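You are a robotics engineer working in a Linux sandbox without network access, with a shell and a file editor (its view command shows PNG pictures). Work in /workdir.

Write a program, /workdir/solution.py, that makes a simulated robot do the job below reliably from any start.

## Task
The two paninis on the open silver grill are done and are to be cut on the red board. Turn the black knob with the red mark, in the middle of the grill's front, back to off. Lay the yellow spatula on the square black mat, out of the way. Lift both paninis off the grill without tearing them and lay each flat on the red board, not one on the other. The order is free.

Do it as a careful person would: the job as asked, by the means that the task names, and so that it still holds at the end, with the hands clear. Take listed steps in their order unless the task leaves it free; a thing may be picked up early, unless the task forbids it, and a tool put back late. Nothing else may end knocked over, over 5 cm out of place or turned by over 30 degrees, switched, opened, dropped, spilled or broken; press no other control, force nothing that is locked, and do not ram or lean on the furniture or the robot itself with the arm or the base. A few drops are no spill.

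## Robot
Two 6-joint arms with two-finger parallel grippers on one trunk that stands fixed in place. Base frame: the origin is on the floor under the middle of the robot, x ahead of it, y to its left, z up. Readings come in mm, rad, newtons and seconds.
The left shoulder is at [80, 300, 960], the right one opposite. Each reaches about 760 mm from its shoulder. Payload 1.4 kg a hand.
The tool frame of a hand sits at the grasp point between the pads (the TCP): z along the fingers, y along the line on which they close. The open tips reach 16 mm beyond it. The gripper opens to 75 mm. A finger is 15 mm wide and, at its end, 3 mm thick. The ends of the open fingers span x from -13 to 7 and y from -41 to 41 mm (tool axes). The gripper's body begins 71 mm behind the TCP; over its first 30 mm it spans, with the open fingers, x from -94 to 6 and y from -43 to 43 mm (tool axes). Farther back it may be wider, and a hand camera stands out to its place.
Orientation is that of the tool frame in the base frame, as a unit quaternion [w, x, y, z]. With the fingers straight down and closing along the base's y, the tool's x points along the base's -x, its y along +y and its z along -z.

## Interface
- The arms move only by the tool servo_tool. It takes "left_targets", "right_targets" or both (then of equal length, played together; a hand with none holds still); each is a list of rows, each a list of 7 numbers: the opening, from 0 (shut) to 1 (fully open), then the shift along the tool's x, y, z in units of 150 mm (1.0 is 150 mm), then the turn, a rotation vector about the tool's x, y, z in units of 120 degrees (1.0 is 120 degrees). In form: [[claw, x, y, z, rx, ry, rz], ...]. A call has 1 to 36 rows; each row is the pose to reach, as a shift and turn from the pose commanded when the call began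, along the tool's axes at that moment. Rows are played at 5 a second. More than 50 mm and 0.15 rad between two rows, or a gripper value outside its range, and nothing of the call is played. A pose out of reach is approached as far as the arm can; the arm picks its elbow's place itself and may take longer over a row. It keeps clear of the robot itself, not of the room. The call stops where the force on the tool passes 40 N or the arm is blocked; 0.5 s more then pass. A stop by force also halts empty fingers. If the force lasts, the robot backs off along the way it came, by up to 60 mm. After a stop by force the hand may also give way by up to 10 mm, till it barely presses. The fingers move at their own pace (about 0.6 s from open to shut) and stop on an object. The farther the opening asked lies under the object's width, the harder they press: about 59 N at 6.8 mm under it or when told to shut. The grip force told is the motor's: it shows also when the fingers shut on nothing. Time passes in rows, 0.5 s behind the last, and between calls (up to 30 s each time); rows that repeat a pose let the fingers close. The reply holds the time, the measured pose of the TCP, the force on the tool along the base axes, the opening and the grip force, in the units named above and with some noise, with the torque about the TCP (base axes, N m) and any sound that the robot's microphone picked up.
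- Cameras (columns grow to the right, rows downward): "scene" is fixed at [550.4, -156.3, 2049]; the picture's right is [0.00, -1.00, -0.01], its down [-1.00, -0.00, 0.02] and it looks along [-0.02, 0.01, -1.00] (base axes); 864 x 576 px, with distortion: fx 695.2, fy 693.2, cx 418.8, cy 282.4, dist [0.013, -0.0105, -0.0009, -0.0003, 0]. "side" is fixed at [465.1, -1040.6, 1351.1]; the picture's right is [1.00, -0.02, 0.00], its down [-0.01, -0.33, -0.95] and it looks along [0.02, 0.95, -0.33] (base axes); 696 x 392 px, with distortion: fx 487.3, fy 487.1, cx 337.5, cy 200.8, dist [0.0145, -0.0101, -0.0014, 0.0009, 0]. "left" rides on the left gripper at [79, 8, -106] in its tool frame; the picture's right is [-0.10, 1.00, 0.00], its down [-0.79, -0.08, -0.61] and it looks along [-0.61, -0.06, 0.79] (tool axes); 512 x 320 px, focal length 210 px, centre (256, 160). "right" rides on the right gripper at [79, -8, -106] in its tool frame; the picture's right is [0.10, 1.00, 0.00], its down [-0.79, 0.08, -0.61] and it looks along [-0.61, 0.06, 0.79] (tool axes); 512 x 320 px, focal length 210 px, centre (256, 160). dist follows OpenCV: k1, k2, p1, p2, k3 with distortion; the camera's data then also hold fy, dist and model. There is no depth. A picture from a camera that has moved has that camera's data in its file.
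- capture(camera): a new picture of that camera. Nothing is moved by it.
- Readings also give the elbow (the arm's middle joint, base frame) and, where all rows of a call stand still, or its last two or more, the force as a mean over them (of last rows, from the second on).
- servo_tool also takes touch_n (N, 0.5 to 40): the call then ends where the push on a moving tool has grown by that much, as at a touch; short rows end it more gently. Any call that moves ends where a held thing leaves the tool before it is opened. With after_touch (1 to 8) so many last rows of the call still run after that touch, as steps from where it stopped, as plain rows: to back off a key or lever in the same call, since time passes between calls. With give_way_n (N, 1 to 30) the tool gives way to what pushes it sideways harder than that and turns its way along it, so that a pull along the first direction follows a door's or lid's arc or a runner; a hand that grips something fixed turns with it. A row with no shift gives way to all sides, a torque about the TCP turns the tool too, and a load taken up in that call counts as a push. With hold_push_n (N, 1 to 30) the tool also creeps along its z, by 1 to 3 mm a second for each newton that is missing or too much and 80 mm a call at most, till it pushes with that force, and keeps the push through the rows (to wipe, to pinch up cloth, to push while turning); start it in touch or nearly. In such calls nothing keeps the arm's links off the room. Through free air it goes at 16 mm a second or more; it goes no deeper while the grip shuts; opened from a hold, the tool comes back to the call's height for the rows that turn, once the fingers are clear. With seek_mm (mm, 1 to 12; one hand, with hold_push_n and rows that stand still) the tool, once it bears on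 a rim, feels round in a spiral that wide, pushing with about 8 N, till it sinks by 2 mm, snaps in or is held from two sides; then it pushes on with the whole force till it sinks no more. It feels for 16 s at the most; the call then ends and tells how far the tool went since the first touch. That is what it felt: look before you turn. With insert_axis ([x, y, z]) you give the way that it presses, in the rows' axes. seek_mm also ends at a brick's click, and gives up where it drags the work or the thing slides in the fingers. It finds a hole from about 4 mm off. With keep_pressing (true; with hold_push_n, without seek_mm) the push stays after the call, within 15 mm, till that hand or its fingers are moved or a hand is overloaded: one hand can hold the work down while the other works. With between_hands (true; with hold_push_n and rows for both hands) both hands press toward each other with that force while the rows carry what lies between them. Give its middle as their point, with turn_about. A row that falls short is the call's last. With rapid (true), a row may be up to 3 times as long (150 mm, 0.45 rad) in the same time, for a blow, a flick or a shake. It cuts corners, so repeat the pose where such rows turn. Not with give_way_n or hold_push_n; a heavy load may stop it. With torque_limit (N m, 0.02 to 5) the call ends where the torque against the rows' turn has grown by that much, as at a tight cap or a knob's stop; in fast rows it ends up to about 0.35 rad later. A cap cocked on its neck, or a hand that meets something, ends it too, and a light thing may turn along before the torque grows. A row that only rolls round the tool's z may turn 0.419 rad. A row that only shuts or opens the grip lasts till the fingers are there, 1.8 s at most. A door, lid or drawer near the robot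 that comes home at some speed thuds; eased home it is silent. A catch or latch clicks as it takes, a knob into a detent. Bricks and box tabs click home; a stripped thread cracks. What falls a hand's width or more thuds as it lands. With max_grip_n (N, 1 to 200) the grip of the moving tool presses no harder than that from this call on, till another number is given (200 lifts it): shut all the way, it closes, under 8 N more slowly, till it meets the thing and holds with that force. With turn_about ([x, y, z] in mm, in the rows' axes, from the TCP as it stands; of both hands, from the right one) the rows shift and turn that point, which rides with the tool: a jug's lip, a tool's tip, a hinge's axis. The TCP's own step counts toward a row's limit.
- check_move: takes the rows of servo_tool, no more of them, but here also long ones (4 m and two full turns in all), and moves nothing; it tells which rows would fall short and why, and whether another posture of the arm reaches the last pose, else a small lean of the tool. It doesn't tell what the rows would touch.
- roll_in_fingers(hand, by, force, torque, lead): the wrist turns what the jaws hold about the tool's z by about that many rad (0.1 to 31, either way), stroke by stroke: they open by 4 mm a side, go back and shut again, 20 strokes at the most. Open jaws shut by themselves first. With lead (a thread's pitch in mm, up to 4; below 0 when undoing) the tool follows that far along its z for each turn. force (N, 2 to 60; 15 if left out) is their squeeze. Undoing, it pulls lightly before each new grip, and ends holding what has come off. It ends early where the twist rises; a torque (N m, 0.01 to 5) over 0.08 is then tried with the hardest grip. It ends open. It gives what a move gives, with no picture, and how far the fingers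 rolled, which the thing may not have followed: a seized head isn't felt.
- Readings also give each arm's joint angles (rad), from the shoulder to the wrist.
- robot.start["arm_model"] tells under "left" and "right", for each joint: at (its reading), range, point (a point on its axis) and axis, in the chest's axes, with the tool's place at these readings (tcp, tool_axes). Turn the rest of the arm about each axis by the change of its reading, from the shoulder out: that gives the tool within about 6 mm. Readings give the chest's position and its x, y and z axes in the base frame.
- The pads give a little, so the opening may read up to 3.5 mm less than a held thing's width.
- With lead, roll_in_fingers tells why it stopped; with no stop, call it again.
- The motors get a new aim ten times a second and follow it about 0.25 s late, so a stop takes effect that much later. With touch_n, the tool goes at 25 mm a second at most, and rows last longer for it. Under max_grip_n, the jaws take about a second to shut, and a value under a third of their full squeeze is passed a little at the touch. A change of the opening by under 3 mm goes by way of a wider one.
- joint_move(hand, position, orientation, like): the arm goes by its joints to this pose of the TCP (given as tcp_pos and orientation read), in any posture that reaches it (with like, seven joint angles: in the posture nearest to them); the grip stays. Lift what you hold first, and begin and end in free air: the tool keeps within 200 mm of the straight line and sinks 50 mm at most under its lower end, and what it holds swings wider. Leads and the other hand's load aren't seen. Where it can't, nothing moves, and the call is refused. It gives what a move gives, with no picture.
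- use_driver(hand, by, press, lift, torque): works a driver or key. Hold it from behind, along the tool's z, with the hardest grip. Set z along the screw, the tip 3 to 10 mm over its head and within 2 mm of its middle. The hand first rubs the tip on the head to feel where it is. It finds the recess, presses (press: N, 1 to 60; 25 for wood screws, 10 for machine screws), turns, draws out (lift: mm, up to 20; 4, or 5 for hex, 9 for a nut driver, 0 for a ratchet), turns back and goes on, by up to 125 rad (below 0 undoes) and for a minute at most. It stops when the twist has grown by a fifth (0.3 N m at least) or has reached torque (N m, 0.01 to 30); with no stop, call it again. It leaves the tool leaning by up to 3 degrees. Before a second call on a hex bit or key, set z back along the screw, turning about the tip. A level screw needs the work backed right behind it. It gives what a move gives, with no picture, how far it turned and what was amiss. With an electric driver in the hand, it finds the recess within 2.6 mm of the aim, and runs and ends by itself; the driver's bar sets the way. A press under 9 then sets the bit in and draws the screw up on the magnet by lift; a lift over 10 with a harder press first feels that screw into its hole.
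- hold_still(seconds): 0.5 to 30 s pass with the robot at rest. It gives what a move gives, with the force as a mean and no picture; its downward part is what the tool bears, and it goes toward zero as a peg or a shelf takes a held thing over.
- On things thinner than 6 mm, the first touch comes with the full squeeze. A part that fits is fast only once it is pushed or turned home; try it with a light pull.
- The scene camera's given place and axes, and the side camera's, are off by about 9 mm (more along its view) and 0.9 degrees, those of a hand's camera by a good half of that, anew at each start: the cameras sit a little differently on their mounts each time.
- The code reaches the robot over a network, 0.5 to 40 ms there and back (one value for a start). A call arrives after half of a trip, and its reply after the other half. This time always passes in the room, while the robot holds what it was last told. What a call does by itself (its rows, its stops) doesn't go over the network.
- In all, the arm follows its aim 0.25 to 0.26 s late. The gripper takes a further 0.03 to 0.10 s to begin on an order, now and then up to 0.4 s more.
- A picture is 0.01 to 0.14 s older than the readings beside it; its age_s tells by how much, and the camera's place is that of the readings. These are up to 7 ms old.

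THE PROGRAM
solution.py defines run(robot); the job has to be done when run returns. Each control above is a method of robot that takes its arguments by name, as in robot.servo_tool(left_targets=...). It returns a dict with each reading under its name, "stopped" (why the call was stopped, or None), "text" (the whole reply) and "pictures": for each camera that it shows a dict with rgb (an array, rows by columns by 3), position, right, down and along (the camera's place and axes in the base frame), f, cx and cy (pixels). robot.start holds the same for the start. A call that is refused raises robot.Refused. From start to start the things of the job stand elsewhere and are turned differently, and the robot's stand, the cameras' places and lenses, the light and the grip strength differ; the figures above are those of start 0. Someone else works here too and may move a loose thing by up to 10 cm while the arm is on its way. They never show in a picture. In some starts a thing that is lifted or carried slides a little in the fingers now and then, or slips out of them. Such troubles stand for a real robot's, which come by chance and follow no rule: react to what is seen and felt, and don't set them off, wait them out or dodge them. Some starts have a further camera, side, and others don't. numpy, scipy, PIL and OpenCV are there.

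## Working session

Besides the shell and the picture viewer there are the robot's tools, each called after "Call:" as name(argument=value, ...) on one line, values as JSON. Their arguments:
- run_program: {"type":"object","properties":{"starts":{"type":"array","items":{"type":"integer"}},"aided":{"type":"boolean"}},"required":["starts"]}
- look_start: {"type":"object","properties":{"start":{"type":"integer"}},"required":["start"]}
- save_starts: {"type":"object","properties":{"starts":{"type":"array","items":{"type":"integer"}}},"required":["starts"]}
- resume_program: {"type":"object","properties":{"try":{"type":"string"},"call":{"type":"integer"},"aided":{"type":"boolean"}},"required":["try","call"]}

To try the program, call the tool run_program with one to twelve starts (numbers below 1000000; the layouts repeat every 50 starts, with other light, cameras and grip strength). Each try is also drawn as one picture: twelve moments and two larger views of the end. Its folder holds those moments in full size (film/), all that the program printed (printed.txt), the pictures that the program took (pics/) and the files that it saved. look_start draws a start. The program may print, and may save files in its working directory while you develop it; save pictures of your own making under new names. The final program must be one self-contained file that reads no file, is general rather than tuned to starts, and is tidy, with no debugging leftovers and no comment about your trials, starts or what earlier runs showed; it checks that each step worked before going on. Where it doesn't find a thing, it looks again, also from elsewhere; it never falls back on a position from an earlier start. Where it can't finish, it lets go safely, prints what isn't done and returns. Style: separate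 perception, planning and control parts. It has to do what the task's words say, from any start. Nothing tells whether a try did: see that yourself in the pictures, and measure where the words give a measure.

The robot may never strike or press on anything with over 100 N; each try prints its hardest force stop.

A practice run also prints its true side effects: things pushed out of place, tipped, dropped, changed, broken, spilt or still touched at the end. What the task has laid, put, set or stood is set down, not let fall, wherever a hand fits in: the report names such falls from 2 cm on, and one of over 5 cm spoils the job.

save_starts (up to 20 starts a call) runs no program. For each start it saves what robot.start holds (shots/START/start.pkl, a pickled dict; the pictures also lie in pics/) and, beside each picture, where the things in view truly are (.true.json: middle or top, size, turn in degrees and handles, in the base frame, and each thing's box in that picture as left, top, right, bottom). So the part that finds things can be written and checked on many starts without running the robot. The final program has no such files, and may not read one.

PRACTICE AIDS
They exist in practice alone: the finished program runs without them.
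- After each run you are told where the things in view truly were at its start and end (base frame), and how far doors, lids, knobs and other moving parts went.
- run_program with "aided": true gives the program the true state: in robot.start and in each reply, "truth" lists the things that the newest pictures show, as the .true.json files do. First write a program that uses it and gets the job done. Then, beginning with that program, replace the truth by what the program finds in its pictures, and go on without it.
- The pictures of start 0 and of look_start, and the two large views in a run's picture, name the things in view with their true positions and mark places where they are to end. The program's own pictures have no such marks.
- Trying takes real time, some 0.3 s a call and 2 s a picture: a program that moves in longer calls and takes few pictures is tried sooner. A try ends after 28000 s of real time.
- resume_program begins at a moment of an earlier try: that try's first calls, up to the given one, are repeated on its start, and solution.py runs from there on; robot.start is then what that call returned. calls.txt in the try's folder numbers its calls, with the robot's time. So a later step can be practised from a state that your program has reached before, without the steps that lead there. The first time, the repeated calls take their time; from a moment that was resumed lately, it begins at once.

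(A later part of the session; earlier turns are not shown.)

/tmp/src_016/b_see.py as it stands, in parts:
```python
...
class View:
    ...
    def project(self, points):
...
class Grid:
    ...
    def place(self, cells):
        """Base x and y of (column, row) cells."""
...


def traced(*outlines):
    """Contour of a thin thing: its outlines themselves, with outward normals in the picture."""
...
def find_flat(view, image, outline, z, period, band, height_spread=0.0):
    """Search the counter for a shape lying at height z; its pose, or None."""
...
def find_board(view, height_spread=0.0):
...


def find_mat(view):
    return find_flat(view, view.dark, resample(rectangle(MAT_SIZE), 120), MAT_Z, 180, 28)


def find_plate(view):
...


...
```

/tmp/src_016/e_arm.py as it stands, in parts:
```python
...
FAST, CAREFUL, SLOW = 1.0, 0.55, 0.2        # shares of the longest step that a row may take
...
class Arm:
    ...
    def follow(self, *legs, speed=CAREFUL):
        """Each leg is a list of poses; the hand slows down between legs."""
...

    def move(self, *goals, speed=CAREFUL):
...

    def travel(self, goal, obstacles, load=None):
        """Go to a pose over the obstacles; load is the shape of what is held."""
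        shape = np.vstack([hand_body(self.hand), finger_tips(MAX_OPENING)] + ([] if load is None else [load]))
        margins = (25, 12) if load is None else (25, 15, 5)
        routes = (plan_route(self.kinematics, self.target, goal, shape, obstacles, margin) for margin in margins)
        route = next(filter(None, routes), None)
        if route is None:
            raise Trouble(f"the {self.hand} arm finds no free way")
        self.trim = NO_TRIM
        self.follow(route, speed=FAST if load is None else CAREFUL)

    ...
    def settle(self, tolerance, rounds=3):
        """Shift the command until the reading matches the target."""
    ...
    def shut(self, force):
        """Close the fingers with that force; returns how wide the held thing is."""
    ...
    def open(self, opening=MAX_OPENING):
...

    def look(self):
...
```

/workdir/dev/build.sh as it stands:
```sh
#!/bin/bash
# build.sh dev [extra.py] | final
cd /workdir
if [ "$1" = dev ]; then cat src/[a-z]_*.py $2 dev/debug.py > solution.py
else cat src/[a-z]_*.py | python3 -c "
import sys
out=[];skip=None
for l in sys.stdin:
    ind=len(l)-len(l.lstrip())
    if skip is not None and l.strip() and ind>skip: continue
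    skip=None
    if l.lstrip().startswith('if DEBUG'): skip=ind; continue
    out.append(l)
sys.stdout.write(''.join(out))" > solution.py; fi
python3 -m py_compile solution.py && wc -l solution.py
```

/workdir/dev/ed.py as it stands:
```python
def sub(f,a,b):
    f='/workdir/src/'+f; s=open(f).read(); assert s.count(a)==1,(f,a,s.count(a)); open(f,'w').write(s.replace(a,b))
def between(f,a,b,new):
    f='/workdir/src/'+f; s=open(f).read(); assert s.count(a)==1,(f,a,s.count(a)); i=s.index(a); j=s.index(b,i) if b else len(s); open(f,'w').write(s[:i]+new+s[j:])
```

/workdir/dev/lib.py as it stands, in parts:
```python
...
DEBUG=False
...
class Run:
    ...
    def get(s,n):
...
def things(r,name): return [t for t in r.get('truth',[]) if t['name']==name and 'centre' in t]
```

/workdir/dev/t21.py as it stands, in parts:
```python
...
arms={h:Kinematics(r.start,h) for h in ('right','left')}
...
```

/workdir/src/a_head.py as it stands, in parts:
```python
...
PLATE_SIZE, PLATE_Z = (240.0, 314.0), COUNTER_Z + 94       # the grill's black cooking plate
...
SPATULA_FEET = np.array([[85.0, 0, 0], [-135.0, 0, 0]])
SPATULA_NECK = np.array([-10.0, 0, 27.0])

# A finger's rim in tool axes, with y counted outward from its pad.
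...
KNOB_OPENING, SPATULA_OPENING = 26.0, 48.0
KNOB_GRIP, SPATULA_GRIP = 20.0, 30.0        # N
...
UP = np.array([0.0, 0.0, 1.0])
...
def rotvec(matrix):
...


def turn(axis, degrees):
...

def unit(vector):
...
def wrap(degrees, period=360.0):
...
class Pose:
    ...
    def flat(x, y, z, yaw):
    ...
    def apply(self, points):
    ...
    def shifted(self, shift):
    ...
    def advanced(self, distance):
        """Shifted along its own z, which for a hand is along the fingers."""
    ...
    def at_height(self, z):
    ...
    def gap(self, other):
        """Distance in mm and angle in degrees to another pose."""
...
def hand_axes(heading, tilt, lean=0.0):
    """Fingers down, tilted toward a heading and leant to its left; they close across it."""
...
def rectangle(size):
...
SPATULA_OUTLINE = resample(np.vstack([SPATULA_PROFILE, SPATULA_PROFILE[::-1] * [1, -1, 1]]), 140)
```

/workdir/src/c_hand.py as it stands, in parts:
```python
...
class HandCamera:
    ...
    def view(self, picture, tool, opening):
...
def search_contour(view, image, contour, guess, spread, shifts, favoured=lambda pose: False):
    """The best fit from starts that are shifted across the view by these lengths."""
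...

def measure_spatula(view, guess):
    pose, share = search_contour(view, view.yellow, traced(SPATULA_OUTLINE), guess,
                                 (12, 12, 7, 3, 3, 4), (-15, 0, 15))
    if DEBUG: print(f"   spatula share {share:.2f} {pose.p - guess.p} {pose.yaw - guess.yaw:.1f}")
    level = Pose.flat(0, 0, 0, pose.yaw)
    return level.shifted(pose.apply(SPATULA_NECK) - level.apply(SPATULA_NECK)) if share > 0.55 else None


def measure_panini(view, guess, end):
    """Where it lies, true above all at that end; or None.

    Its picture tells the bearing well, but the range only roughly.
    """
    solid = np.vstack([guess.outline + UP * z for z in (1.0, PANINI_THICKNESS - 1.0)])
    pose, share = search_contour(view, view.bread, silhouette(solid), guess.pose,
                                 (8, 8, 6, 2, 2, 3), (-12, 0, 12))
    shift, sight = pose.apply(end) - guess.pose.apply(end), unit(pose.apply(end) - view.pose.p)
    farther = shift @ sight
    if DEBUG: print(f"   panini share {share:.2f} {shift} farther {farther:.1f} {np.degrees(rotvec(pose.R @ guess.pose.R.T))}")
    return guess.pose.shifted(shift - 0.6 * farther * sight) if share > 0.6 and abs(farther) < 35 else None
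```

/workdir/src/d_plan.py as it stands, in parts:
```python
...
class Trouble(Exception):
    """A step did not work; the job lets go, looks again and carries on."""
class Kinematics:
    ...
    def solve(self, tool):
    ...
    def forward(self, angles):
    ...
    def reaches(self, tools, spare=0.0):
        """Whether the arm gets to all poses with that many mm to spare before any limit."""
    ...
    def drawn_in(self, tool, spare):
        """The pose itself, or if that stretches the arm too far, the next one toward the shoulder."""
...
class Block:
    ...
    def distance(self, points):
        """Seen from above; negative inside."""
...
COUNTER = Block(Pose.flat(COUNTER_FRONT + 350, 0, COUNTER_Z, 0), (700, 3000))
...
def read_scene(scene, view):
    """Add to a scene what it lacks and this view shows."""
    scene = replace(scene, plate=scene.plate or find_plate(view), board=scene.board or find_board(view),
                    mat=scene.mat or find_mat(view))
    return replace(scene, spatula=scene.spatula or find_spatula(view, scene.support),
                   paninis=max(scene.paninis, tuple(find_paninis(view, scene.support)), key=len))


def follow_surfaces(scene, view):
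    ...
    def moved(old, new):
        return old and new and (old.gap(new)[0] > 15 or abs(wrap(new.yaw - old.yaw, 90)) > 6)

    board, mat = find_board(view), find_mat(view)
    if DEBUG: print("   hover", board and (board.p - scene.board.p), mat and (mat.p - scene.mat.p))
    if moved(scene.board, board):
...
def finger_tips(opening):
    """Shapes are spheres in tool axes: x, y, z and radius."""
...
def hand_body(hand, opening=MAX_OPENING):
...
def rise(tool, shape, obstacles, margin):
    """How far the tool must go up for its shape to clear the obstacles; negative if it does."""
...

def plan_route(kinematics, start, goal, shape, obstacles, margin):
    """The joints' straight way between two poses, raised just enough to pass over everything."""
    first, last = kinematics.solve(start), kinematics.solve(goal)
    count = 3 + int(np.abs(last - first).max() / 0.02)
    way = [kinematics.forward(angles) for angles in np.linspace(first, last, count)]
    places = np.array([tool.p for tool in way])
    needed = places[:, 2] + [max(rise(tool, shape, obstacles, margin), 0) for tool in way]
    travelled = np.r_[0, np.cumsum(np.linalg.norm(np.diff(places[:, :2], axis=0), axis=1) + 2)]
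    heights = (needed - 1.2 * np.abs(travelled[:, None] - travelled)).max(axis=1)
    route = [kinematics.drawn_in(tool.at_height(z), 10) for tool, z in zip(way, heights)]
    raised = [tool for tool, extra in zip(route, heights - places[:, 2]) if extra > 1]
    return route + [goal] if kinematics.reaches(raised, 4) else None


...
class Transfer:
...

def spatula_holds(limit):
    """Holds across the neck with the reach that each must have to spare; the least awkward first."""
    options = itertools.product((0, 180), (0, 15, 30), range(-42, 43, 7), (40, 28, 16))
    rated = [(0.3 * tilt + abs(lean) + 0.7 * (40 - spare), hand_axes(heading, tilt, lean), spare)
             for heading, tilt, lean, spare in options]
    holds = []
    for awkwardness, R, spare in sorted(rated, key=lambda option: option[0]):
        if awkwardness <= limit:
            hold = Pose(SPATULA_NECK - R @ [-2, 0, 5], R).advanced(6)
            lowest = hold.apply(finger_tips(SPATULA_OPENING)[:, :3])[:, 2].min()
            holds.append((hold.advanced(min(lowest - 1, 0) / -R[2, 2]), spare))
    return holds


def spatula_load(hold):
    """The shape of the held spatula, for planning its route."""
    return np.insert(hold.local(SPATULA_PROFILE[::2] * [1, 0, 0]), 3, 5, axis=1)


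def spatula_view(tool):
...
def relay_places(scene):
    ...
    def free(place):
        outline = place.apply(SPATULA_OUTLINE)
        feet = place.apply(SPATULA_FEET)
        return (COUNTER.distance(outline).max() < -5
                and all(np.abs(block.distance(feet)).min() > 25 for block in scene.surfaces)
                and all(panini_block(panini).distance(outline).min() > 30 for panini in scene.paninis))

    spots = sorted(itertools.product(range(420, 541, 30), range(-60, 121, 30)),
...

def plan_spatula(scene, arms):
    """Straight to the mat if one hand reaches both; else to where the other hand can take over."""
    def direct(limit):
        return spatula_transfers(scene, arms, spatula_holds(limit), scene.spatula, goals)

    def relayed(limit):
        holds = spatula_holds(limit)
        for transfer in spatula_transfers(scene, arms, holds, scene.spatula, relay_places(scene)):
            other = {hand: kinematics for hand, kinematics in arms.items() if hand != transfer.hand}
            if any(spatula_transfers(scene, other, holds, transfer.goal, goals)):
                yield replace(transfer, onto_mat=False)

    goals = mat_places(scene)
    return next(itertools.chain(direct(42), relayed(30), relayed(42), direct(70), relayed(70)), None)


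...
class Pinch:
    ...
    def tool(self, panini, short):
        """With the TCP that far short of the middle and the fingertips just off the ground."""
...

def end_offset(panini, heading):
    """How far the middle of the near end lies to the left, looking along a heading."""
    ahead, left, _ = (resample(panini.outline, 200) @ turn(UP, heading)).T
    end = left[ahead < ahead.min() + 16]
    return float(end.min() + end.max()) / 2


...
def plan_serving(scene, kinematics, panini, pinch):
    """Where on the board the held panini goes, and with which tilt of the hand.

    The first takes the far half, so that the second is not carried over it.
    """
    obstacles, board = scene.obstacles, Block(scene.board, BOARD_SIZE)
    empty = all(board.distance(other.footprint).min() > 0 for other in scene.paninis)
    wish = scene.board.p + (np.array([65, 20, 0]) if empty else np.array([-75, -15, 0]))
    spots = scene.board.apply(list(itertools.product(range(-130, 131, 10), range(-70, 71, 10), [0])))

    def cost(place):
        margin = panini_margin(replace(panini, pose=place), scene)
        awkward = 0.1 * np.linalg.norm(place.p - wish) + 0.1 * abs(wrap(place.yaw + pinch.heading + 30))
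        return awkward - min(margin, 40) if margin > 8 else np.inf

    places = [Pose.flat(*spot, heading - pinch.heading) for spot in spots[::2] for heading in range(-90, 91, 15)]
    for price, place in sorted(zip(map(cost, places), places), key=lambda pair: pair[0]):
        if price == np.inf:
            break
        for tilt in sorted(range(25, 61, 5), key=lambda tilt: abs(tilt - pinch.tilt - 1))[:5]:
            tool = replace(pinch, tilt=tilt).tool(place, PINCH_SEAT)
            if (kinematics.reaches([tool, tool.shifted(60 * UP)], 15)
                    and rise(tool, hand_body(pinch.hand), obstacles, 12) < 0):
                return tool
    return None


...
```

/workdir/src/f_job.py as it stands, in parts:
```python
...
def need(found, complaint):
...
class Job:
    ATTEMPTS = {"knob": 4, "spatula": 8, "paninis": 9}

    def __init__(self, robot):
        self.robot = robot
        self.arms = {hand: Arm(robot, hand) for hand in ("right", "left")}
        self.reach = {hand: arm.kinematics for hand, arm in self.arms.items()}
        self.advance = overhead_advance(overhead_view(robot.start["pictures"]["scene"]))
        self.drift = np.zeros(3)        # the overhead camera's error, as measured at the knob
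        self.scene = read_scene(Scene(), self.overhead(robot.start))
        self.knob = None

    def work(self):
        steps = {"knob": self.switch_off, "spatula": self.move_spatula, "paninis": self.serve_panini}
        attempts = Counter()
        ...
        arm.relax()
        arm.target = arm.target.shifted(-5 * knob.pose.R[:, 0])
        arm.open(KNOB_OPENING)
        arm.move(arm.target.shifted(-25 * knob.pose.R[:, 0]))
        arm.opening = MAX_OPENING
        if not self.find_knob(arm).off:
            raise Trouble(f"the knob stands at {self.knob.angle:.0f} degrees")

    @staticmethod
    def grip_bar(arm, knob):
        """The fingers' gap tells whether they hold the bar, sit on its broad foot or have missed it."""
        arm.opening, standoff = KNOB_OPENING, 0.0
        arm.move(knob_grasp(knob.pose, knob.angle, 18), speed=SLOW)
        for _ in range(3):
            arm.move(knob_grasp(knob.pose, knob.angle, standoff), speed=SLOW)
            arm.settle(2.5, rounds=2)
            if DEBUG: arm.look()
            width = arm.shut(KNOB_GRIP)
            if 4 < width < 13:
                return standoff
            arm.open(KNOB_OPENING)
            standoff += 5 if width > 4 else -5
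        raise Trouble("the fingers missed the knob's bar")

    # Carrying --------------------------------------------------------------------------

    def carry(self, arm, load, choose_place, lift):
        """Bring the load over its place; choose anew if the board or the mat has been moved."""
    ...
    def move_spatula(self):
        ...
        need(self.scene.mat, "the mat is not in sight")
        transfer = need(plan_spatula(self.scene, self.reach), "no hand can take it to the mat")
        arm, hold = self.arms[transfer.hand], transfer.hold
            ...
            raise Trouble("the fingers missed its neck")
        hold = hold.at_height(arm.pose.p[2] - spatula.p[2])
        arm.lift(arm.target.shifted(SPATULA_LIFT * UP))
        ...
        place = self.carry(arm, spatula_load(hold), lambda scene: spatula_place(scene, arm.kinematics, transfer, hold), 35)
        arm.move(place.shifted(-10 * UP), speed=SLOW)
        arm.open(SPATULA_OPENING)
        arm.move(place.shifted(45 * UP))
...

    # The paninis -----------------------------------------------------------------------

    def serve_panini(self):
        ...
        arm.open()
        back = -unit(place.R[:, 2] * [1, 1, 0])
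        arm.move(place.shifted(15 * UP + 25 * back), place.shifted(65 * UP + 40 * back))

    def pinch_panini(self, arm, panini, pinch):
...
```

View /workdir/view/a.png

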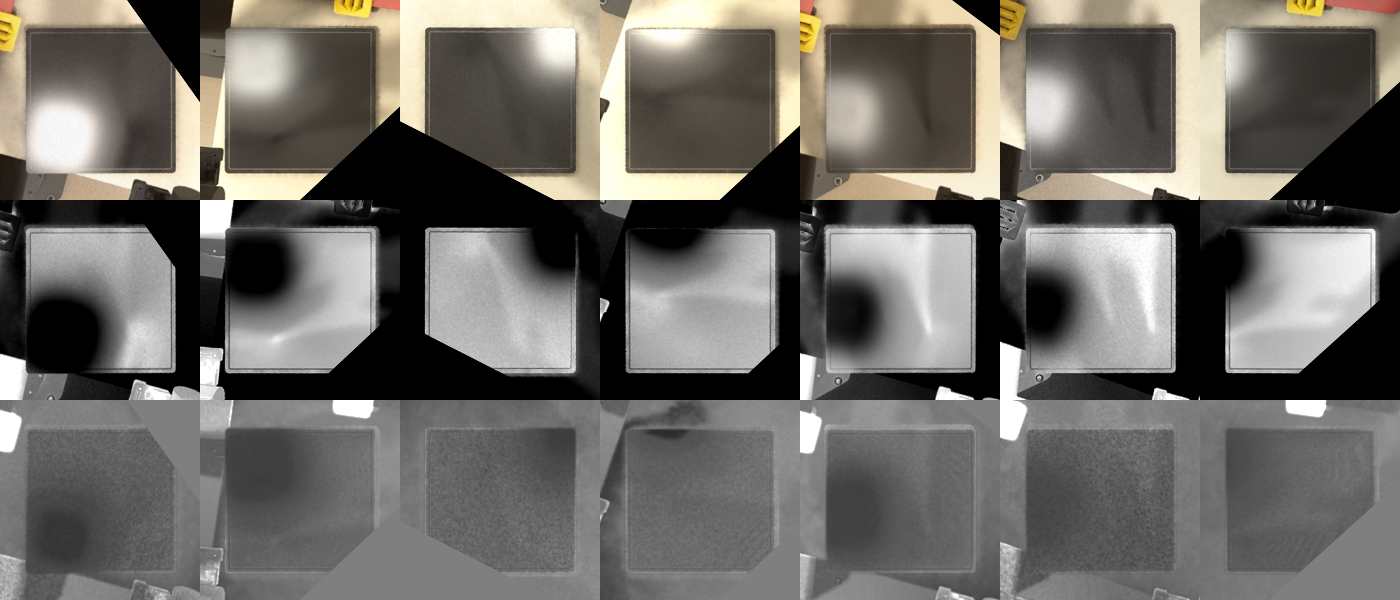

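```bash
cd /workdir/dev; cp -r ../src /tmp/src_020; cat > e5.py <<'E'
from ed import *
sub('a_head.py','''SPATULA_NECK = np.array([-10.0, 0, 27.0])
''','''SPATULA_NECK, SPATULA_MIDDLE = np.array([-10.0, 0, 27.0]), np.array([0, 0, 16.5])
SPATULA_ROLLS = (0, 180, 129, -129)         # it can rest face up, on its back or on an edge
''')
sub('b_see.py','''def find_mat(view):
    return find_flat(view, view.dark, resample''','''def find_mat(view, plate):
    """The grill's plate is as black and almost as large, so it is blotted out first."""
    dark = view.dark
    if plate:
        cv2.fillConvexPoly(dark, view.project(plate.apply(0.8 * rectangle(PLATE_SIZE))).astype(np.int32), 0)
    pose = find_flat(view, dark, resample''')
sub('b_see.py','''MAT_Z, 180, 28)
''','''MAT_Z, 180, 28)
    return None if plate and pose and pose.gap(plate)[0] < 250 else pose
''')
between('c_hand.py','def measure_spatula','def measure_panini','''def measure_spatula(view, guess):
    """Its level frame on the ground, true above all at the neck, and whether it is face up; or None."""
    fits = []
    for roll in SPATULA_ROLLS:
        R = turn([1, 0, 0], roll)
        lie = Pose(SPATULA_MIDDLE - R @ SPATULA_MIDDLE, R)
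        pose, share = search_contour(view, view.yellow, traced(lie.apply(SPATULA_OUTLINE)), guess,
                                     (12, 12, 7, 3, 3, 4), (-15, 0, 15))
        neck, level = lie.apply(SPATULA_NECK), Pose.flat(0, 0, 0, pose.yaw)
        fits.append((share, level.shifted(pose.apply(neck) - level.apply(neck * [1, 0, 1])), roll == 0))
        if DEBUG: print(f"   spatula share {share:.2f} roll {roll} {fits[-1][1].p - guess.p} {pose.yaw - guess.yaw:.1f} {np.degrees(rotvec(level.R.T @ pose.R))}")
        if share > 0.9 and roll == 0:
            break
    share, level, face_up = max(fits, key=lambda fit: fit[0])
    return (level, face_up) if share > 0.55 else None


''')
E
python3 e5.py; cat > t30.py <<'E'
import lib; from lib import *
lib.DEBUG=True
import re
for run,ns in (('020_start25',(6,9,12,15,18,21,24,27)),('020_start19',(6,9,13))):
  r=Run('/workdir/runs/'+run)
  for n in ns:
    v,d=r.get(n); t=things(d,'high heat spatula')
    if not t or 'scene' in d['pictures']: continue
    t=t[0]; g=Pose.flat(t['centre'][0],t['centre'][1],921 if t['centre'][1]<-100 else 912,t['yaw']+180)
    print(run,n,t['tilt']); t0=time.time(); measure_spatula(v,g)
E
python3 t30.py
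```

```text
020_start25 6 1
   spatula share 1.00 roll 0 [ 2.1 -0.9  4.7] 2.2 [-2.1  3.6  0.1]
020_start25 9 175
   spatula share 0.74 roll 0 [  4.1 -29.5   1. ] 8.8 [-6.2  0.2  0. ]
   spatula share 1.00 roll 180 [0.3 2.4 1.2] 1.8 [ 0.1 -2.4  0. ]
   spatula share 0.77 roll 129 [  4.8 -10.5  -4. ] 10.1 [ 4.  -3.3  0.1]
   spatula share 0.38 roll -129 [-9.7 10.3 -3.8] -5.0 [-0.3 -2.7 -0. ]
020_start25 12 175
   spatula share 0.75 roll 0 [  8.4 -28.6   0.7] 9.7 [-6.6 -0.  -0. ]
   spatula share 1.00 roll 180 [1.9 1.5 1.2] 3.3 [-1.8 -3.  -0. ]
   spatula share 0.76 roll 129 [ 7.3 -9.4 -4.1] 10.7 [ 3.9 -3.3  0.1]
   spatula share 0.38 roll -129 [-10.    9.8  -3. ] -4.5 [-0.3 -2.2 -0. ]
020_start25 15 129
   spatula share 0.79 roll 0 [-9.7  2.6  4.9] 3.2 [-2.3  6.2  0.1]
   spatula share 0.78 roll 180 [ 1.2 17.3  5.8] -4.1 [-2.4  0.2  0. ]
   spatula share 1.00 roll 129 [ 7.7  4.6 -0.1] 4.3 [ 0.1  1.  -0. ]
   spatula share 0.43 roll -129 [-2.3  7.1  1.3] -10.9 [-0.7 -1.7 -0. ]
020_start25 18 129
   spatula share 0.78 roll 0 [-10.4   1.9   5.2] 3.1 [-2.4  6.4  0.1]
   spatula share 0.78 roll 180 [ 0.7 16.4  6.4] -4.1 [-2.7  0.1  0. ]
   spatula share 1.00 roll 129 [ 7.7  3.7 -0.1] 4.1 [-0.2  1.1  0. ]
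   spatula share 0.44 roll -129 [-2.7  7.1  1.6] -11.0 [-0.4 -1.9 -0. ]
020_start25 21 129
   spatula share 0.80 roll 0 [-11.9   3.3   5.5] 3.2 [-2.8  6.5  0.2]
   spatula share 0.75 roll 180 [ 0.5 16.6  6.7] -3.8 [-2.9 -0.1 -0. ]
   spatula share 1.00 roll 129 [ 7.2  5.1 -0.1] 4.1 [ 0.2  1.2 -0. ]
   spatula share 0.43 roll -129 [-3.1  8.2  1.3] -10.8 [-0.4 -2.  -0. ]
020_start25 24 129
   spatula share 0.79 roll 0 [-10.5   2.6   5.8] 3.1 [-2.5  6.6  0.1]
   spatula share 0.79 roll 180 [ 0.5 17.3  7. ] -4.1 [-2.8  0.2  0. ]
   spatula share 1.00 roll 129 [7.1 4.5 0.9] 4.3 [-0.1  1.1  0. ]
   spatula share 0.43 roll -129 [-2.3  6.6  1.5] -10.7 [-0.7 -1.6 -0. ]
020_start25 27 129
   spatula share 0.80 roll 0 [-10.7   3.1   5.1] 3.2 [-2.7  6.5  0.2]
   spatula share 0.74 roll 180 [ 1.  16.3  7.2] -3.8 [-3.  -0.1 -0. ]
   spatula share 1.00 roll 129 [8.1 4.6 0. ] 4.1 [ 0.4  1.2 -0. ]
   spatula share 0.40 roll -129 [-0.8  2.1 -0.2] -9.3 [-1.6 -1.6 -0. ]
020_start19 6 1
   spatula share 0.95 roll 0 [4.2 4.7 8.1] 1.8 [-3.8 -0.9 -0. ]
020_start19 9 1
   spatula share 0.95 roll 0 [4.2 5.5 9.4] 1.5 [-3.9 -0.7 -0. ]
020_start19 13 1
   spatula share 0.85 roll 0 [-1.5 -8.  -2. ] 0.1 [-0.1  2.2  0. ]
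   spatula share 0.68 roll 180 [ 0.  -4.1 -3.2] -1.0 [ 0.5 -4.2  0. ]
   spatula share 0.44 roll 129 [-2.7  7.2  1.9] 4.5 [ 2.3  1.  -0. ]
   spatula share 0.62 roll -129 [ 5.6  2.6 -4.8] -6.4 [-1.3 -2.4 -0. ]
```

```bash
cd /workdir/dev; cat > e6.py <<'E'
from ed import *
sub('d_plan.py','''    scene = replace(scene, plate=scene.plate or find_plate(view), board=scene.board or find_board(view),
                    mat=scene.mat or find_mat(view))
''','''    plate = scene.plate or find_plate(view)
    scene = replace(scene, plate=plate, board=scene.board or find_board(view),
                    mat=scene.mat or find_mat(view, plate))
''')
sub('d_plan.py','''        return old and new and (old.gap(new)[0] > 15 or abs(wrap(new.yaw - old.yaw, 90)) > 6)

    board, mat = find_board(view), find_mat(view)
''','''        return (old and new and old.gap(new)[0] < 200
                and (old.gap(new)[0] > 15 or abs(wrap(new.yaw - old.yaw, 90)) > 6))

    board, mat = find_board(view), find_mat(view, scene.plate)
''')
between('d_plan.py','def plan_route','# =====','''def plan_route(kinematics, start, goal, shape, obstacles, margin, first_margin):
    """The joints' straight way between two poses, raised just enough to pass over everything.

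    The margin grows from the first one, so that the hand leaves a neighbour without climbing it.
    """
    first, last = kinematics.solve(start), kinematics.solve(goal)
    count = 3 + int(np.abs(last - first).max() / 0.02)
    way = [kinematics.forward(angles) for angles in np.linspace(first, last, count)]
    places = np.array([tool.p for tool in way])
    travelled = np.r_[0, np.cumsum(np.linalg.norm(np.diff(places[:, :2], axis=0), axis=1) + 2)]
    margins = np.minimum(margin, first_margin + 0.3 * travelled)
    needed = places[:, 2] + [max(rise(tool, shape, obstacles, room), 0) for tool, room in zip(way, margins)]
    heights = (needed - 1.2 * np.abs(travelled[:, None] - travelled)).max(axis=1)
    route = [kinematics.drawn_in(tool.at_height(z), 10) for tool, z in zip(way, heights)]
    raised = [tool for tool, extra in zip(route, heights - places[:, 2]) if extra > 1]
    return route + [goal] if kinematics.reaches(raised, 4) else None


''')
sub('e_arm.py','''        margins = (25, 12) if load is None else (25, 15, 5)
        routes = (plan_route(self.kinematics, self.target, goal, shape, obstacles, margin) for margin in margins)
''','''        margins = ((25, 25), (12, 12)) if load is None else ((25, 5), (15, 5), (5, 5))
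        routes = (plan_route(self.kinematics, self.target, goal, shape, obstacles, *pair) for pair in margins)
''')
between('d_plan.py','def spatula_holds','def spatula_load','''def spatula_holds(limit, face_up):
    """Holds across the neck with the reach that each must have to spare; the least awkward first.

    Unless it is face up, the neck lies on the ground, and both fingertips must go down there.
    """
    leans = range(-42, 43, 7) if face_up else (-7, 0, 7)
    options = itertools.product((0, 180), (0, 15, 30), leans, (40, 28, 16))
    rated = [(0.3 * tilt + abs(lean) + 0.7 * (40 - spare), hand_axes(heading, tilt, lean), spare)
             for heading, tilt, lean, spare in options]
    neck, floor = (SPATULA_NECK, 1) if face_up else (SPATULA_NECK * [1, 1, 0], -5)
    holds = []
    for awkwardness, R, spare in sorted(rated, key=lambda option: option[0]):
        if awkwardness <= limit:
            hold = Pose(neck - R @ [-2, 0, 5], R).advanced(6)
            lowest = hold.apply(finger_tips(SPATULA_OPENING)[:, :3])[:, 2].min()
            holds.append((hold.advanced(min(lowest - floor, 0) / -R[2, 2]), spare))
    return holds


''')
sub('d_plan.py','''        outline = place.apply(SPATULA_OUTLINE)
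        feet = place.apply(SPATULA_FEET)
        return (COUNTER.distance(outline).max() < -5
                and all(np.abs(block.distance(feet)).min() > 25 for block in scene.surfaces)
''','''        outline = place.apply(SPATULA_OUTLINE)
        feet, neck = place.apply(SPATULA_FEET), place.apply([SPATULA_NECK])
        return (COUNTER.distance(outline).max() < -5
                and all(np.abs(block.distance(feet)).min() > 25 for block in scene.surfaces)
                and all(np.abs(block.distance(neck)).min() > 25 for block in scene.surfaces)
''')
sub('d_plan.py','def plan_spatula(scene, arms):','def plan_spatula(scene, arms, face_up):')
sub('d_plan.py','arms, spatula_holds(limit), scene.spatula','arms, spatula_holds(limit, face_up), scene.spatula')
sub('d_plan.py','holds = spatula_holds(limit)','holds = spatula_holds(limit, face_up)')
sub('d_plan.py','''def end_offset(''','''def retreat(tool):
    """The open hand's way off a panini that it has laid down."""
    back = -unit(tool.R[:, 2] * [1, 1, 0])
    return [tool.shifted(15 * UP + 25 * back), tool.shifted(65 * UP + 40 * back)]


def end_offset(''')
sub('d_plan.py','''kinematics.reaches([tool, tool.shifted(60 * UP)], 15)
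''','''kinematics.reaches([tool, tool.shifted(60 * UP)], 15) and kinematics.reaches(retreat(tool), 8)
''')
sub('f_job.py','''        back = -unit(place.R[:, 2] * [1, 1, 0])
        arm.move(place.shifted(15 * UP + 25 * back), place.shifted(65 * UP + 40 * back))
''','''        arm.move(*retreat(place))
''')
sub('f_job.py','''        self.knob = None

''','''        self.knob = None
        self.face_up = True             # the spatula, as a hand last saw it

''')
sub('f_job.py','"spatula": 8','"spatula": 10')
between('f_job.py','        transfer = need(plan_spatula','        hold = hold.at_height','''        transfer = need(plan_spatula(self.scene, self.reach, self.face_up), "no hand can take it to the mat")
        arm, hold, expected = self.arms[transfer.hand], transfer.hold, self.face_up
        arm.travel(spatula_view(spatula @ hold), self.scene.obstacles)
        seen, self.face_up = need(measure_spatula(arm.look(), spatula), "it is not where it was")
        if expected and not self.face_up:
            raise Trouble("it has rolled over and needs another hold")
        self.grip_neck(arm, seen @ hold)
''')
sub('f_job.py','''        arm.move(place.shifted(-10 * UP), speed=SLOW)
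''','''        arm.move(place.shifted(-8 * UP), speed=SLOW)
''')
sub('f_job.py','''    # The paninis ---''','''    @staticmethod
    def grip_neck(arm, grasp):
        """Fingers that close on nothing were too high."""
        arm.opening = SPATULA_OPENING
        arm.move(grasp.advanced(-35))
        arm.settle(3, rounds=2)
        for deeper in (0, 6):
            arm.move(grasp.advanced(deeper), speed=SLOW)
            arm.settle(4, rounds=2)
            if DEBUG: arm.look()
            if 6 < arm.shut(SPATULA_GRIP) < 32:
                return
            arm.open(SPATULA_OPENING)
        raise Trouble("the fingers missed its neck")

    # The paninis ---''')
E
python3 e6.py; cat t21.py; cat t5.py
```

```text
from lib import *
r=Run('/workdir/runs/010_start10'); sc=read_scene(Scene(),overhead_view(r.start['pictures']['scene'],r.adv))
arms={h:Kinematics(r.start,h) for h in ('right','left')}
for x in (400,450,600,650,690):
  for y in (-200,-100,50):
    o=[]
    for yaw in (90,-90,45,135,0,180):
        t=time.time(); tr=plan_spatula(replace(sc,spatula=laid_spatula(sc,x,y,yaw)),arms)
        o.append(f"{yaw}:"+(f"{tr.hand[0]}{'M' if tr.onto_mat else 'R'} t{np.degrees(np.arcsin(abs(tr.hold.R[0,2]))):.0f} l{np.degrees(np.arcsin(abs(tr.hold.R[2,1]))):.0f}" if tr else '---')+(f"({time.time()-t:.0f}s)" if time.time()-t>2 else ''))
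    print(x,y,' | '.join(o),flush=True)
exec(open('lib.py').read())
def quat(q): return Rotation.from_quat([q[1],q[2],q[3],q[0]]).as_matrix()
def desc(tool,k): 
    z=tool.R[:,2]; return f"{tool.p} q={np.round(k.solve(tool),2).tolist()}"
for s in range(int(sys.argv[1]),int(sys.argv[2])):
    d=load(s); arms={h:Kinematics(d,h) for h in ('right','left')}
    if s==0:
        for h,k in arms.items():
            q=k.rest+np.random.uniform(-.4,.4,6); print(k.links,k.wrist,k.shoulder,np.round(k.zero,3).tolist(),np.round(k.solve(k.forward(q))-q,4).tolist())
    v=overhead_view(d['pictures']['scene']); v=overhead_view(d['pictures']['scene'],overhead_advance(v))
    T=json.load(open(f'/workdir/shots/{s}/pics/000_scene.true.json'))['things']; pv=[t for t in T if t['name']=='function dial'][0]['pivot']
    e=(np.array(pv)-knob_pose(find_plate(v)).p)*[1,1,0]; v.pose=v.pose.shifted(e)
    sc=Scene(find_plate(v),find_board(v),find_mat(v)); sc=replace(sc,spatula=find_spatula(v,sc.support),paninis=tuple(sorted(find_paninis(v,sc.support),key=lambda p:-p.pose.p[1])))
    K=knob_pose(sc.plate); way=[knob_view(K)]+[knob_grasp(K,a,o) for a in (85,40,-12) for o in (0,30)]
    print(s,'knob',arms['right'].reaches(way,5),round(rise(knob_grasp(K,-10),hand_body('right'),[COUNTER],0)),end=' ')
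    t=time.time(); 
    for i in range(2):
        tr=plan_spatula(sc,arms)
        if not tr: print('NONE',end=' '); break
        z=tr.hold.R[:,2]; print(tr.hand[0],max(sp for sp in range(0,80,4) if arms[tr.hand].reaches([spatula_view(p@tr.hold) for p in (sc.spatula,tr.goal)],sp)),f"t{np.degrees(np.arcsin(abs(z[0]))):.0f} l{np.degrees(np.arcsin(abs(tr.hold.R[2,1]))):.0f}",tr.goal.p.round(),round(tr.goal.yaw),end=' | ')
        sc=replace(sc,spatula=tr.goal)
        if spatula_margin(tr.goal,sc.mat)>0: break
    print(f'{time.time()-t:.1f}s',end=' ');t=time.time()
    for p in sc.paninis*(len(sys.argv)>3):
        pi=plan_pinch(sc,arms,p)
        if not pi: print('NOPINCH',end=' '); continue
        sc=sc.without(p); tool=plan_serving(sc,arms[pi.hand],p,pi)
        hd=np.degrees(np.arctan2(tool.R[1,2],tool.R[0,2])); c=tool.p+42*turn(UP,hd)[:,0]
        q=replace(p,pose=Pose.flat(c[0],c[1],921,hd-pi.heading)); sc=replace(sc,paninis=sc.paninis+(q,))
        print(pi.heading,pi.tilt,(q.pose.p-sc.board.p)[:2].round(),round(hd),round(np.degrees(np.arccos(-tool.R[2,2]))),round(panini_margin(q,sc)),end=' | ')
    print(f'{time.time()-t:.1f}s')
```

```bash
cd /workdir/dev; sed -i 's/plan_spatula(replace(sc,spatula=laid_spatula(sc,x,y,yaw)),arms)/plan_spatula(replace(sc,spatula=laid_spatula(sc,x,y,yaw)),arms,sys.argv[1]=="up")/' t21.py
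sed -i 's/find_mat(v))/find_mat(v,find_plate(v)))/; s/plan_spatula(sc,arms)/plan_spatula(sc,arms,sys.argv[-1]!="down")/' t5.py
(python3 t21.py down > /tmp/a.txt &  python3 t5.py 20 40 x down > /tmp/b.txt; wait); cat /tmp/a.txt /tmp/b.txt
```

```text
400 -200 90:rR t30 l7 | -90:rR t30 l7 | 45:rR t30 l0 | 135:rR t30 l0 | 0:rR t30 l0 | 180:rR t30 l0
400 -100 90:lM t30 l7 | -90:lM t30 l7 | 45:rR t15 l7 | 135:lM t30 l7 | 0:lM t30 l7 | 180:lM t30 l7
400 50 90:lM t30 l0 | -90:lM t30 l0 | 45:lM t15 l7 | 135:lM t30 l0 | 0:lM t30 l0 | 180:lM t30 l0
450 -200 90:rR t15 l7 | -90:rR t30 l7 | 45:rR t30 l0 | 135:rR t30 l0 | 0:rR t30 l0 | 180:rR t30 l0
450 -100 90:rR t30 l7 | -90:rR t30 l7 | 45:rR t15 l7 | 135:rR t30 l7 | 0:rR t30 l0 | 180:rR t30 l0
450 50 90:lM t30 l7 | -90:lM t30 l7 | 45:lM t15 l7 | 135:lM t30 l0 | 0:lM t30 l0 | 180:lM t30 l0
600 -200 90:--- | -90:--- | 45:rR t30 l7 | 135:--- | 0:rR t30 l0 | 180:---
600 -100 90:--- | -90:--- | 45:--- | 135:--- | 0:--- | 180:---
600 50 90:--- | -90:--- | 45:--- | 135:--- | 0:--- | 180:---
650 -200 90:--- | -90:--- | 45:--- | 135:--- | 0:--- | 180:---
650 -100 90:--- | -90:--- | 45:--- | 135:--- | 0:--- | 180:---
650 50 90:--- | -90:--- | 45:--- | 135:--- | 0:--- | 180:---
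690 -200 90:--- | -90:--- | 45:--- | 135:--- | 0:--- | 180:---
690 -100 90:--- | -90:--- | 45:--- | 135:--- | 0:--- | 180:---
690 50 90:--- | -90:--- | 45:--- | 135:--- | 0:--- | 180:---
20 knob True -24 NONE 0.4s 0 45 [103. -49.] -30 45 15 | 10 55 [-101.  -14.] -45 50 24 | 1.1s
21 knob True -24 NONE 0.4s 0 45 [104. -49.] -30 50 17 | 15 55 [-110.   -1.] -45 50 26 | 1.1s
22 knob True -24 NONE 0.4s 0 45 [103. -51.] -30 50 18 | 10 55 [-112.   -1.] -45 50 22 | 1.1s
23 knob True -24 NONE 0.4s 0 45 [104.  -9.] -15 45 14 | 10 55 [-101.  -14.] -45 50 25 | 1.1s
24 knob True -24 NONE 0.4s 0 45 [104.  -9.] -15 45 14 | 15 55 [-110.   -2.] -45 50 26 | 1.1s
25 knob True -24 NONE 0.4s 0 50 [104. -29.] -30 45 15 | 15 60 [-97. -11.] -60 40 30 | 1.2s
26 knob True -24 NONE 0.4s 0 45 [103. -50.] -30 50 15 | 10 55 [-101.  -12.] -45 50 24 | 1.1s
27 knob True -24 NONE 0.4s 0 50 [103. -30.] -30 45 16 | 15 60 [-98. -11.] -60 40 29 | 1.2s
28 knob True -24 NONE 0.4s 0 45 [104.  -9.] -15 45 15 | 10 55 [-111.   -4.] -45 50 22 | 1.1s
29 knob True -24 NONE 0.4s 0 45 [104. -49.] -30 50 13 | 10 55 [-102.  -13.] -45 50 25 | 1.1s
30 knob True -24 NONE 0.4s 0 45 [104. -10.] -15 45 14 | 10 55 [-112.   -3.] -45 50 22 | 1.1s
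31 knob True -24 NONE 0.4s 0 45 [104. -10.] -15 50 13 | 10 55 [-111.  -22.] -45 50 22 | 1.1s
32 knob True -24 NONE 0.4s 5 45 [106.  -3.] -30 45 16 | 10 60 [-99. -15.] -60 40 29 | 1.2s
33 knob True -24 NONE 0.4s 0 45 [104. -10.] -15 45 15 | 10 55 [-111.   -3.] -45 50 22 | 1.1s
34 knob True -24 NONE 0.4s 0 45 [104.  -8.] -15 45 13 | 10 55 [-111.   -3.] -45 50 22 | 1.1s
35 knob True -24 NONE 0.4s 0 45 [104. -10.] -15 45 15 | 10 55 [-112.   -3.] -45 50 22 | 1.1s
36 knob True -24 NONE 0.4s 0 45 [103. -49.] -30 50 12 | 5 55 [-106.  -16.] -45 50 19 | 1.1s
37 knob True -24 NONE 0.4s 0 45 [104. -10.] -15 45 14 | 10 55 [-111.   -2.] -45 50 21 | 1.2s
38 knob True -24 NONE 0.4s 0 45 [103. -50.] -30 50 16 | 10 55 [-102.  -12.] -45 50 23 | 1.2s
39 knob True -24 NONE 0.4s 0 45 [104.  -9.] -15 45 13 | 10 55 [-112.   -4.] -45 50 21 | 1.2s
```

```bash
cd /workdir/dev; cat > e7.py <<'E'
from ed import *
sub('a_head.py','''SPATULA_NECK, SPATULA_MIDDLE = np.array([-10.0, 0, 27.0]), np.array([0, 0, 16.5])
''','''SPATULA_MIDDLE = np.array([0, 0, 16.5])
SPATULA_NECK, SPATULA_HANDLE = np.array([-10.0, 0, 27.0]), np.array([-60.0, 0, 17.0])
''')
sub('c_hand.py','''        neck, level = lie.apply(SPATULA_NECK), Pose.flat(0, 0, 0, pose.yaw)
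        fits.append((share, level.shifted(pose.apply(neck) - level.apply(neck * [1, 0, 1])), roll == 0))
''','''        spot, level = lie.apply(SPATULA_HANDLE if roll else SPATULA_NECK), Pose.flat(0, 0, 0, pose.yaw)
        fits.append((share, level.shifted(pose.apply(spot) - level.apply(spot * [1, 0, 1])), roll == 0))
''')
sub('c_hand.py','true above all at the neck,','true above all where it is held,')
sub('d_plan.py','''    Unless it is face up, the neck lies on the ground, and both fingertips must go down there.
    """
    leans = range(-42, 43, 7) if face_up else (-7, 0, 7)
    options = itertools.product((0, 180), (0, 15, 30), leans, (40, 28, 16))
''','''    Unless it is face up, its neck lies on the ground, and the handle is taken instead.
    """
    options = itertools.product((0, 180), (0, 15, 30), range(-42, 43, 7), (40, 28, 16))
''')
sub('d_plan.py','neck, floor = (SPATULA_NECK, 1) if face_up else (SPATULA_NECK * [1, 1, 0], -5)','spot, floor = (SPATULA_NECK, 1) if face_up else (SPATULA_HANDLE, -5)')
sub('d_plan.py','Pose(neck - R @ [-2, 0, 5], R)','Pose(spot - R @ [-2, 0, 5], R)')
sub('f_job.py','if 6 < arm.shut(SPATULA_GRIP) < 32:','if 6 < arm.shut(SPATULA_GRIP) < 34:')
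E
python3 e7.py; (python3 t21.py down > /tmp/a.txt &  python3 t5.py 20 34 down > /tmp/b.txt; wait); cat /tmp/a.txt /tmp/b.txt | cut -c1-130;  python3 t5.py 20 34 | cut -c1-100
```

```text
400 -200 90:rR t15 l14 | -90:lM t30 l21 | 45:rR t30 l0 | 135:rR t0 l21 | 0:rR t30 l0 | 180:rR t30 l7
400 -100 90:rR t15 l7 | -90:lM t30 l0 | 45:lM t0 l28 | 135:rR t0 l21 | 0:lM t30 l7 | 180:rR t30 l7
400 50 90:lM t30 l0 | -90:lM t30 l0 | 45:lM t0 l14 | 135:lM t30 l0 | 0:lM t15 l0 | 180:lM t30 l0
450 -200 90:rR t15 l14 | -90:rR t30 l14 | 45:rR t30 l0 | 135:rR t15 l21 | 0:rR t30 l0 | 180:rR t30 l14
450 -100 90:rR t30 l7 | -90:lM t30 l14 | 45:rR t30 l0 | 135:rR t0 l21 | 0:lM t30 l14 | 180:rR t30 l7
450 50 90:lM t30 l14 | -90:lM t30 l7 | 45:lM t0 l14 | 135:lM t30 l7 | 0:lM t30 l0 | 180:lM t30 l7
600 -200 90:rR t0 l28 | -90:rR t0 l28 | 45:rR t30 l7 | 135:rR t30 l28 | 0:rR t30 l0 | 180:---
600 -100 90:rR t0 l28 | -90:--- | 45:rR t30 l7 | 135:--- | 0:rR t30 l14 | 180:---
600 50 90:lM t30 l35 | -90:lM t0 l28 | 45:lM t0 l35 | 135:--- | 0:lM t30 l14 | 180:---
650 -200 90:--- | -90:rR t0 l35 | 45:rR t30 l28 | 135:--- | 0:rR t30 l7 | 180:---
650 -100 90:--- | -90:--- | 45:rR t30 l21 | 135:--- | 0:rR t30 l28 | 180:---
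650 50 90:rR t30 l42 | -90:lM t15 l42 | 45:lM t0 l42 | 135:--- | 0:--- | 180:---
690 -200 90:--- | -90:--- | 45:--- | 135:--- | 0:--- | 180:---
690 -100 90:--- | -90:--- | 45:--- | 135:--- | 0:--- | 180:---
690 50 90:--- | -90:--- | 45:--- | 135:--- | 0:--- | 180:---
20 knob True -24 r 52 t0 l21 [420.  30. 918.] 100 | l 56 t30 l7 [450. 150. 916.] 157 | 0.2s 0 45 [53. 21.] -30 45 61 | 10 55 [-93.
21 knob True -24 r 48 t0 l21 [420.   0. 918.] 100 | l 60 t30 l14 [492. 155. 916.] 129 | 0.2s 0 45 [54. 21.] -30 45 60 | 15 55 [-92
22 knob True -24 NONE 0.8s 0 45 [103. -51.] -30 50 18 | 10 55 [-112.   -1.] -45 50 22 | 1.1s
23 knob True -24 r 52 t0 l21 [420.  30. 916.] 100 | l 64 t15 l28 [564. 157. 916.] 70 | 0.5s 0 45 [54. 22.] -30 45 57 | 10 55 [-93.
24 knob True -24 r 52 t0 l21 [420.  30. 918.] 100 | l 56 t30 l7 [486. 242. 916.] 148 | 0.2s 0 45 [54. 22.] -30 45 60 | 15 55 [-92.
25 knob True -24 r 36 t0 l28 [434. 119. 916.] 139 | 0.1s 0 50 [54. 21.] -30 50 61 | 15 60 [-92. -21.] -30 50 38 | 1.3s
26 knob True -24 r 48 t0 l21 [420.   0. 918.] 100 | l 60 t30 l14 [435. 166. 916.] 134 | 0.3s 0 45 [53. 20.] -30 45 60 | 10 55 [-93
27 knob True -24 r 56 t0 l21 [420. -60. 916.] 80 | l 32 t30 l14 [538. 203. 916.] 133 | 0.8s 0 50 [54. 20.] -30 50 61 | 15 60 [-92.
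28 knob True -24 r 36 t0 l21 [450.  30. 918.] 100 | l 60 t30 l21 [544. 199. 916.] 130 | 0.3s 0 45 [54. 22.] -30 45 58 | 10 55 [-93
29 knob True -24 r 36 t0 l21 [450.  30. 918.] 100 | l 52 t30 l21 [549. 225. 916.] 139 | 0.3s 0 45 [54. 21.] -30 45 58 | 10 55 [-94
30 knob True -24 r 52 t0 l21 [420.   0. 918.] 100 | l 60 t30 l14 [472. 154. 916.] 119 | 0.2s 0 45 [54. 22.] -30 45 58 | 10 55 [-93
31 knob True -24 r 36 t0 l21 [450. -30. 916.] 80 | l 28 t30 l14 [494. 258. 916.] 96 | 0.6s 0 45 [44. 12.] -30 50 69 | 10 55 [-91. 
32 knob True -24 r 44 t0 l28 [449. 112. 916.] 116 | 0.1s 5 45 [55. 26.] -30 45 53 | 10 60 [-91.  -5.] -45 50 37 | 1.1s
33 knob True -24 r 52 t0 l21 [450.   0. 916.] 120 | l 32 t30 l14 [513. 214. 916.] 116 | 0.5s 0 45 [54. 22.] -30 45 57 | 10 55 [-93
20 knob True -24 r 48 t15 l21 [420.  30. 918.] 80 | l 48 t30 l7 [450. 150. 916.] 157 | 0.2s 0.0s
21 knob True -24 r 48 t15 l21 [450.   0. 918.] 80 | l 52 t30 l14 [492. 155. 916.] 129 | 0.2s 0.0s
22 knob True -24 r 24 t30 l14 [450.  60. 913.] 40 | l 64 t30 l21 [566. 134. 916.] 36 | 0.5s 0.0s
23 knob True -24 r 60 t30 l21 [450.  30. 918.] 60 | l 56 t0 l28 [564. 157. 916.] 70 | 0.5s 0.0s
24 knob True -24 r 52 t15 l21 [420.  30. 918.] 100 | l 52 t30 l0 [486. 242. 916.] 148 | 0.2s 0.0s
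25 knob True -24 r 64 t0 l35 [434. 119. 916.] 139 | 0.1s 0.0s
26 knob True -24 r 48 t0 l21 [450.   0. 918.] 120 | l 52 t30 l7 [435. 166. 916.] 134 | 0.2s 0.0s
27 knob True -24 r 44 t0 l21 [450. -60. 916.] 100 | l 56 t30 l21 [538. 203. 916.] 133 | 0.3s 0.0s
28 knob True -24 r 44 t15 l21 [450.  30. 918.] 100 | l 48 t30 l7 [546. 200. 916.] 138 | 0.2s 0.0s
29 knob True -24 r 44 t15 l21 [450.  30. 918.] 100 | l 48 t30 l7 [549. 225. 916.] 139 | 0.2s 0.0s
30 knob True -24 r 52 t15 l21 [420.   0. 918.] 80 | l 44 t30 l7 [472. 154. 916.] 119 | 0.2s 0.0s
31 knob True -24 r 44 t0 l28 [480. -30. 916.] 100 | l 56 t30 l21 [494. 258. 916.] 96 | 0.2s 0.0s
32 knob True -24 r 52 t0 l35 [450. 113. 916.] 124 | 0.1s 0.0s
33 knob True -24 r 48 t0 l21 [450.   0. 916.] 120 | l 52 t30 l7 [513. 214. 916.] 116 | 0.2s 0.0s
```

```bash
cd /workdir/dev; cat > e8.py <<'E'
from ed import *
sub('d_plan.py','''    options = itertools.product((0, 180), (0, 15, 30), range(-42, 43, 7), (40, 28, 16))
    rated = [(0.3 * tilt + abs(lean) + 0.7 * (40 - spare), hand_axes(heading, tilt, lean), spare)
             for heading, tilt, lean, spare in options]
''','''    tilts, spares = {0: 0, 15: 4.5, 30: 9, 45: 40}, {40: 0, 28: 8.4, 16: 16.8, 8: 40}
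    rated = [(tilts[tilt] + abs(lean) + spares[spare], hand_axes(heading, tilt, lean), spare)
             for heading, tilt, lean, spare in itertools.product((0, 180), tilts, range(-42, 43, 7), spares)]
''')
sub('d_plan.py','''    return next(itertools.chain(direct(42), relayed(30), relayed(42), direct(70), relayed(70)), None)
''','''    return next(itertools.chain(direct(42), relayed(30), relayed(42), direct(70), relayed(70), relayed(125)), None)
''')
E
python3 e8.py; (python3 t21.py down > /tmp/a.txt &  python3 t21.py up > /tmp/b.txt; wait); cat /tmp/a.txt /tmp/b.txt | grep -E '^6' | cut -c1-150;  python3 t5.py 22 23 down| cut -c1-100
```

```text
600 -200 90:rR t0 l28 | -90:rR t0 l28 | 45:rR t30 l7 | 135:rR t30 l28 | 0:rR t30 l0 | 180:rR t45 l7
600 -100 90:rR t0 l28 | -90:lR t30 l42 | 45:rR t30 l7 | 135:rR t30 l28 | 0:rR t30 l14 | 180:rR t45 l21
600 50 90:lM t30 l35 | -90:lM t0 l28 | 45:lM t0 l35 | 135:lR t45 l42 | 0:lM t30 l14 | 180:lR t45 l28
650 -200 90:rR t0 l35 | -90:rR t0 l35 | 45:rR t30 l28 | 135:--- | 0:rR t30 l7 | 180:---
650 -100 90:rR t0 l35 | -90:rR t0 l42 | 45:rM t45 l0 | 135:--- | 0:rR t45 l0 | 180:---
650 50 90:rR t30 l42 | -90:lM t15 l42 | 45:lM t0 l42 | 135:--- | 0:lM t45 l0 | 180:---
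690 -200 90:--- | -90:rR t0 l42 | 45:rR t30 l28 | 135:--- | 0:rR t45 l0 | 180:---
690 -100 90:--- | -90:--- | 45:rR t45 l7 | 135:--- | 0:rM t45 l7 | 180:---
690 50 90:--- | -90:lR t0 l42 | 45:lR t30 l42 | 135:--- | 0:lR t45 l14 | 180:---
600 -200 90:rR t0 l28 | -90:rR t0 l35 | 45:rR t30 l21 | 135:rR t30 l28 | 0:rR t30 l14 | 180:rR t45 l0
600 -100 90:rR t0 l35 | -90:rR t30 l28 | 45:rR t30 l28 | 135:rR t30 l28 | 0:rR t45 l7 | 180:rR t45 l14
600 50 90:lM t15 l42 | -90:lM t30 l35 | 45:lM t0 l35 | 135:lM t45 l28 | 0:lM t45 l14 | 180:lM t45 l21
650 -200 90:rR t0 l35 | -90:rR t0 l42 | 45:rR t30 l35 | 135:rR t30 l35 | 0:rR t45 l7 | 180:rR t45 l14
650 -100 90:rR t0 l42 | -90:rR t0 l42 | 45:rR t45 l21 | 135:--- | 0:rR t45 l28 | 180:rR t45 l28
650 50 90:lM t30 l42 | -90:lM t0 l42 | 45:lM t0 l42 | 135:lR t45 l42 | 0:lR t45 l35 | 180:lR t45 l35
690 -200 90:rR t0 l42 | -90:rR t0 l42 | 45:rR t45 l28 | 135:rR t30 l42 | 0:rR t45 l21 | 180:---
690 -100 90:rR t30 l42 | -90:--- | 45:rR t45 l28 | 135:--- | 0:--- | 180:---
690 50 90:--- | -90:lR t45 l42(2s) | 45:lR t45 l42 | 135:--- | 0:lR t45 l42 | 180:---
22 knob True -24 r 20 t15 l35 [480.  90. 913.] 60 | l 52 t15 l21 [566. 134. 916.] 36 | 1.3s 0 45 [54
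```

```bash
cd /workdir/dev; cat > x_drop.py <<'E'


# ---- development probe: lose the load once on the way ----
_carry = Job.carry
_lost = set()
def _lossy(self, arm, load, choose_place, lift):
    kind = 'spatula' if len(load) > 4 else 'panini'
    if kind in _lost:
        return _carry(self, arm, load, choose_place, lift)
    _lost.add(kind)
    rng = np.random.default_rng(int(abs(self.robot.start['pictures']['scene']['position'][0]) * 10) + len(_lost))
    if kind == 'spatula':
        axis = unit(arm.target.R[:, 0] * [1, 1, 0])
        sign = -np.sign(np.cross(axis, arm.target.R[:, 2])[0] + 1e-9) * -1
        goal = Pose(arm.target.p + [-20, 50, rng.uniform(40, 70)], turn(axis, sign * rng.uniform(55, 75)) @ arm.target.R)
        if not arm.kinematics.reaches([goal], 5): goal = Pose(goal.p + [0, 0, 30], arm.target.R)
        arm.move(goal)
    else:
        place = choose_place(self.scene).shifted(lift * UP)
        route = plan_route(arm.kinematics, arm.target, place, np.vstack([hand_body(arm.hand), load]), self.scene.obstacles, 25, 5)
        share = rng.uniform(0.15, 0.75); print('PROBE share', share)
        arm.follow(route[:int(len(route) * share) + 1])
    arm.open()
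    raise Trouble('PROBE drop')
Job.carry = _lossy
E
cd ..; dev/build.sh dev dev/x_drop.py
```

```text
1475 solution.py
```

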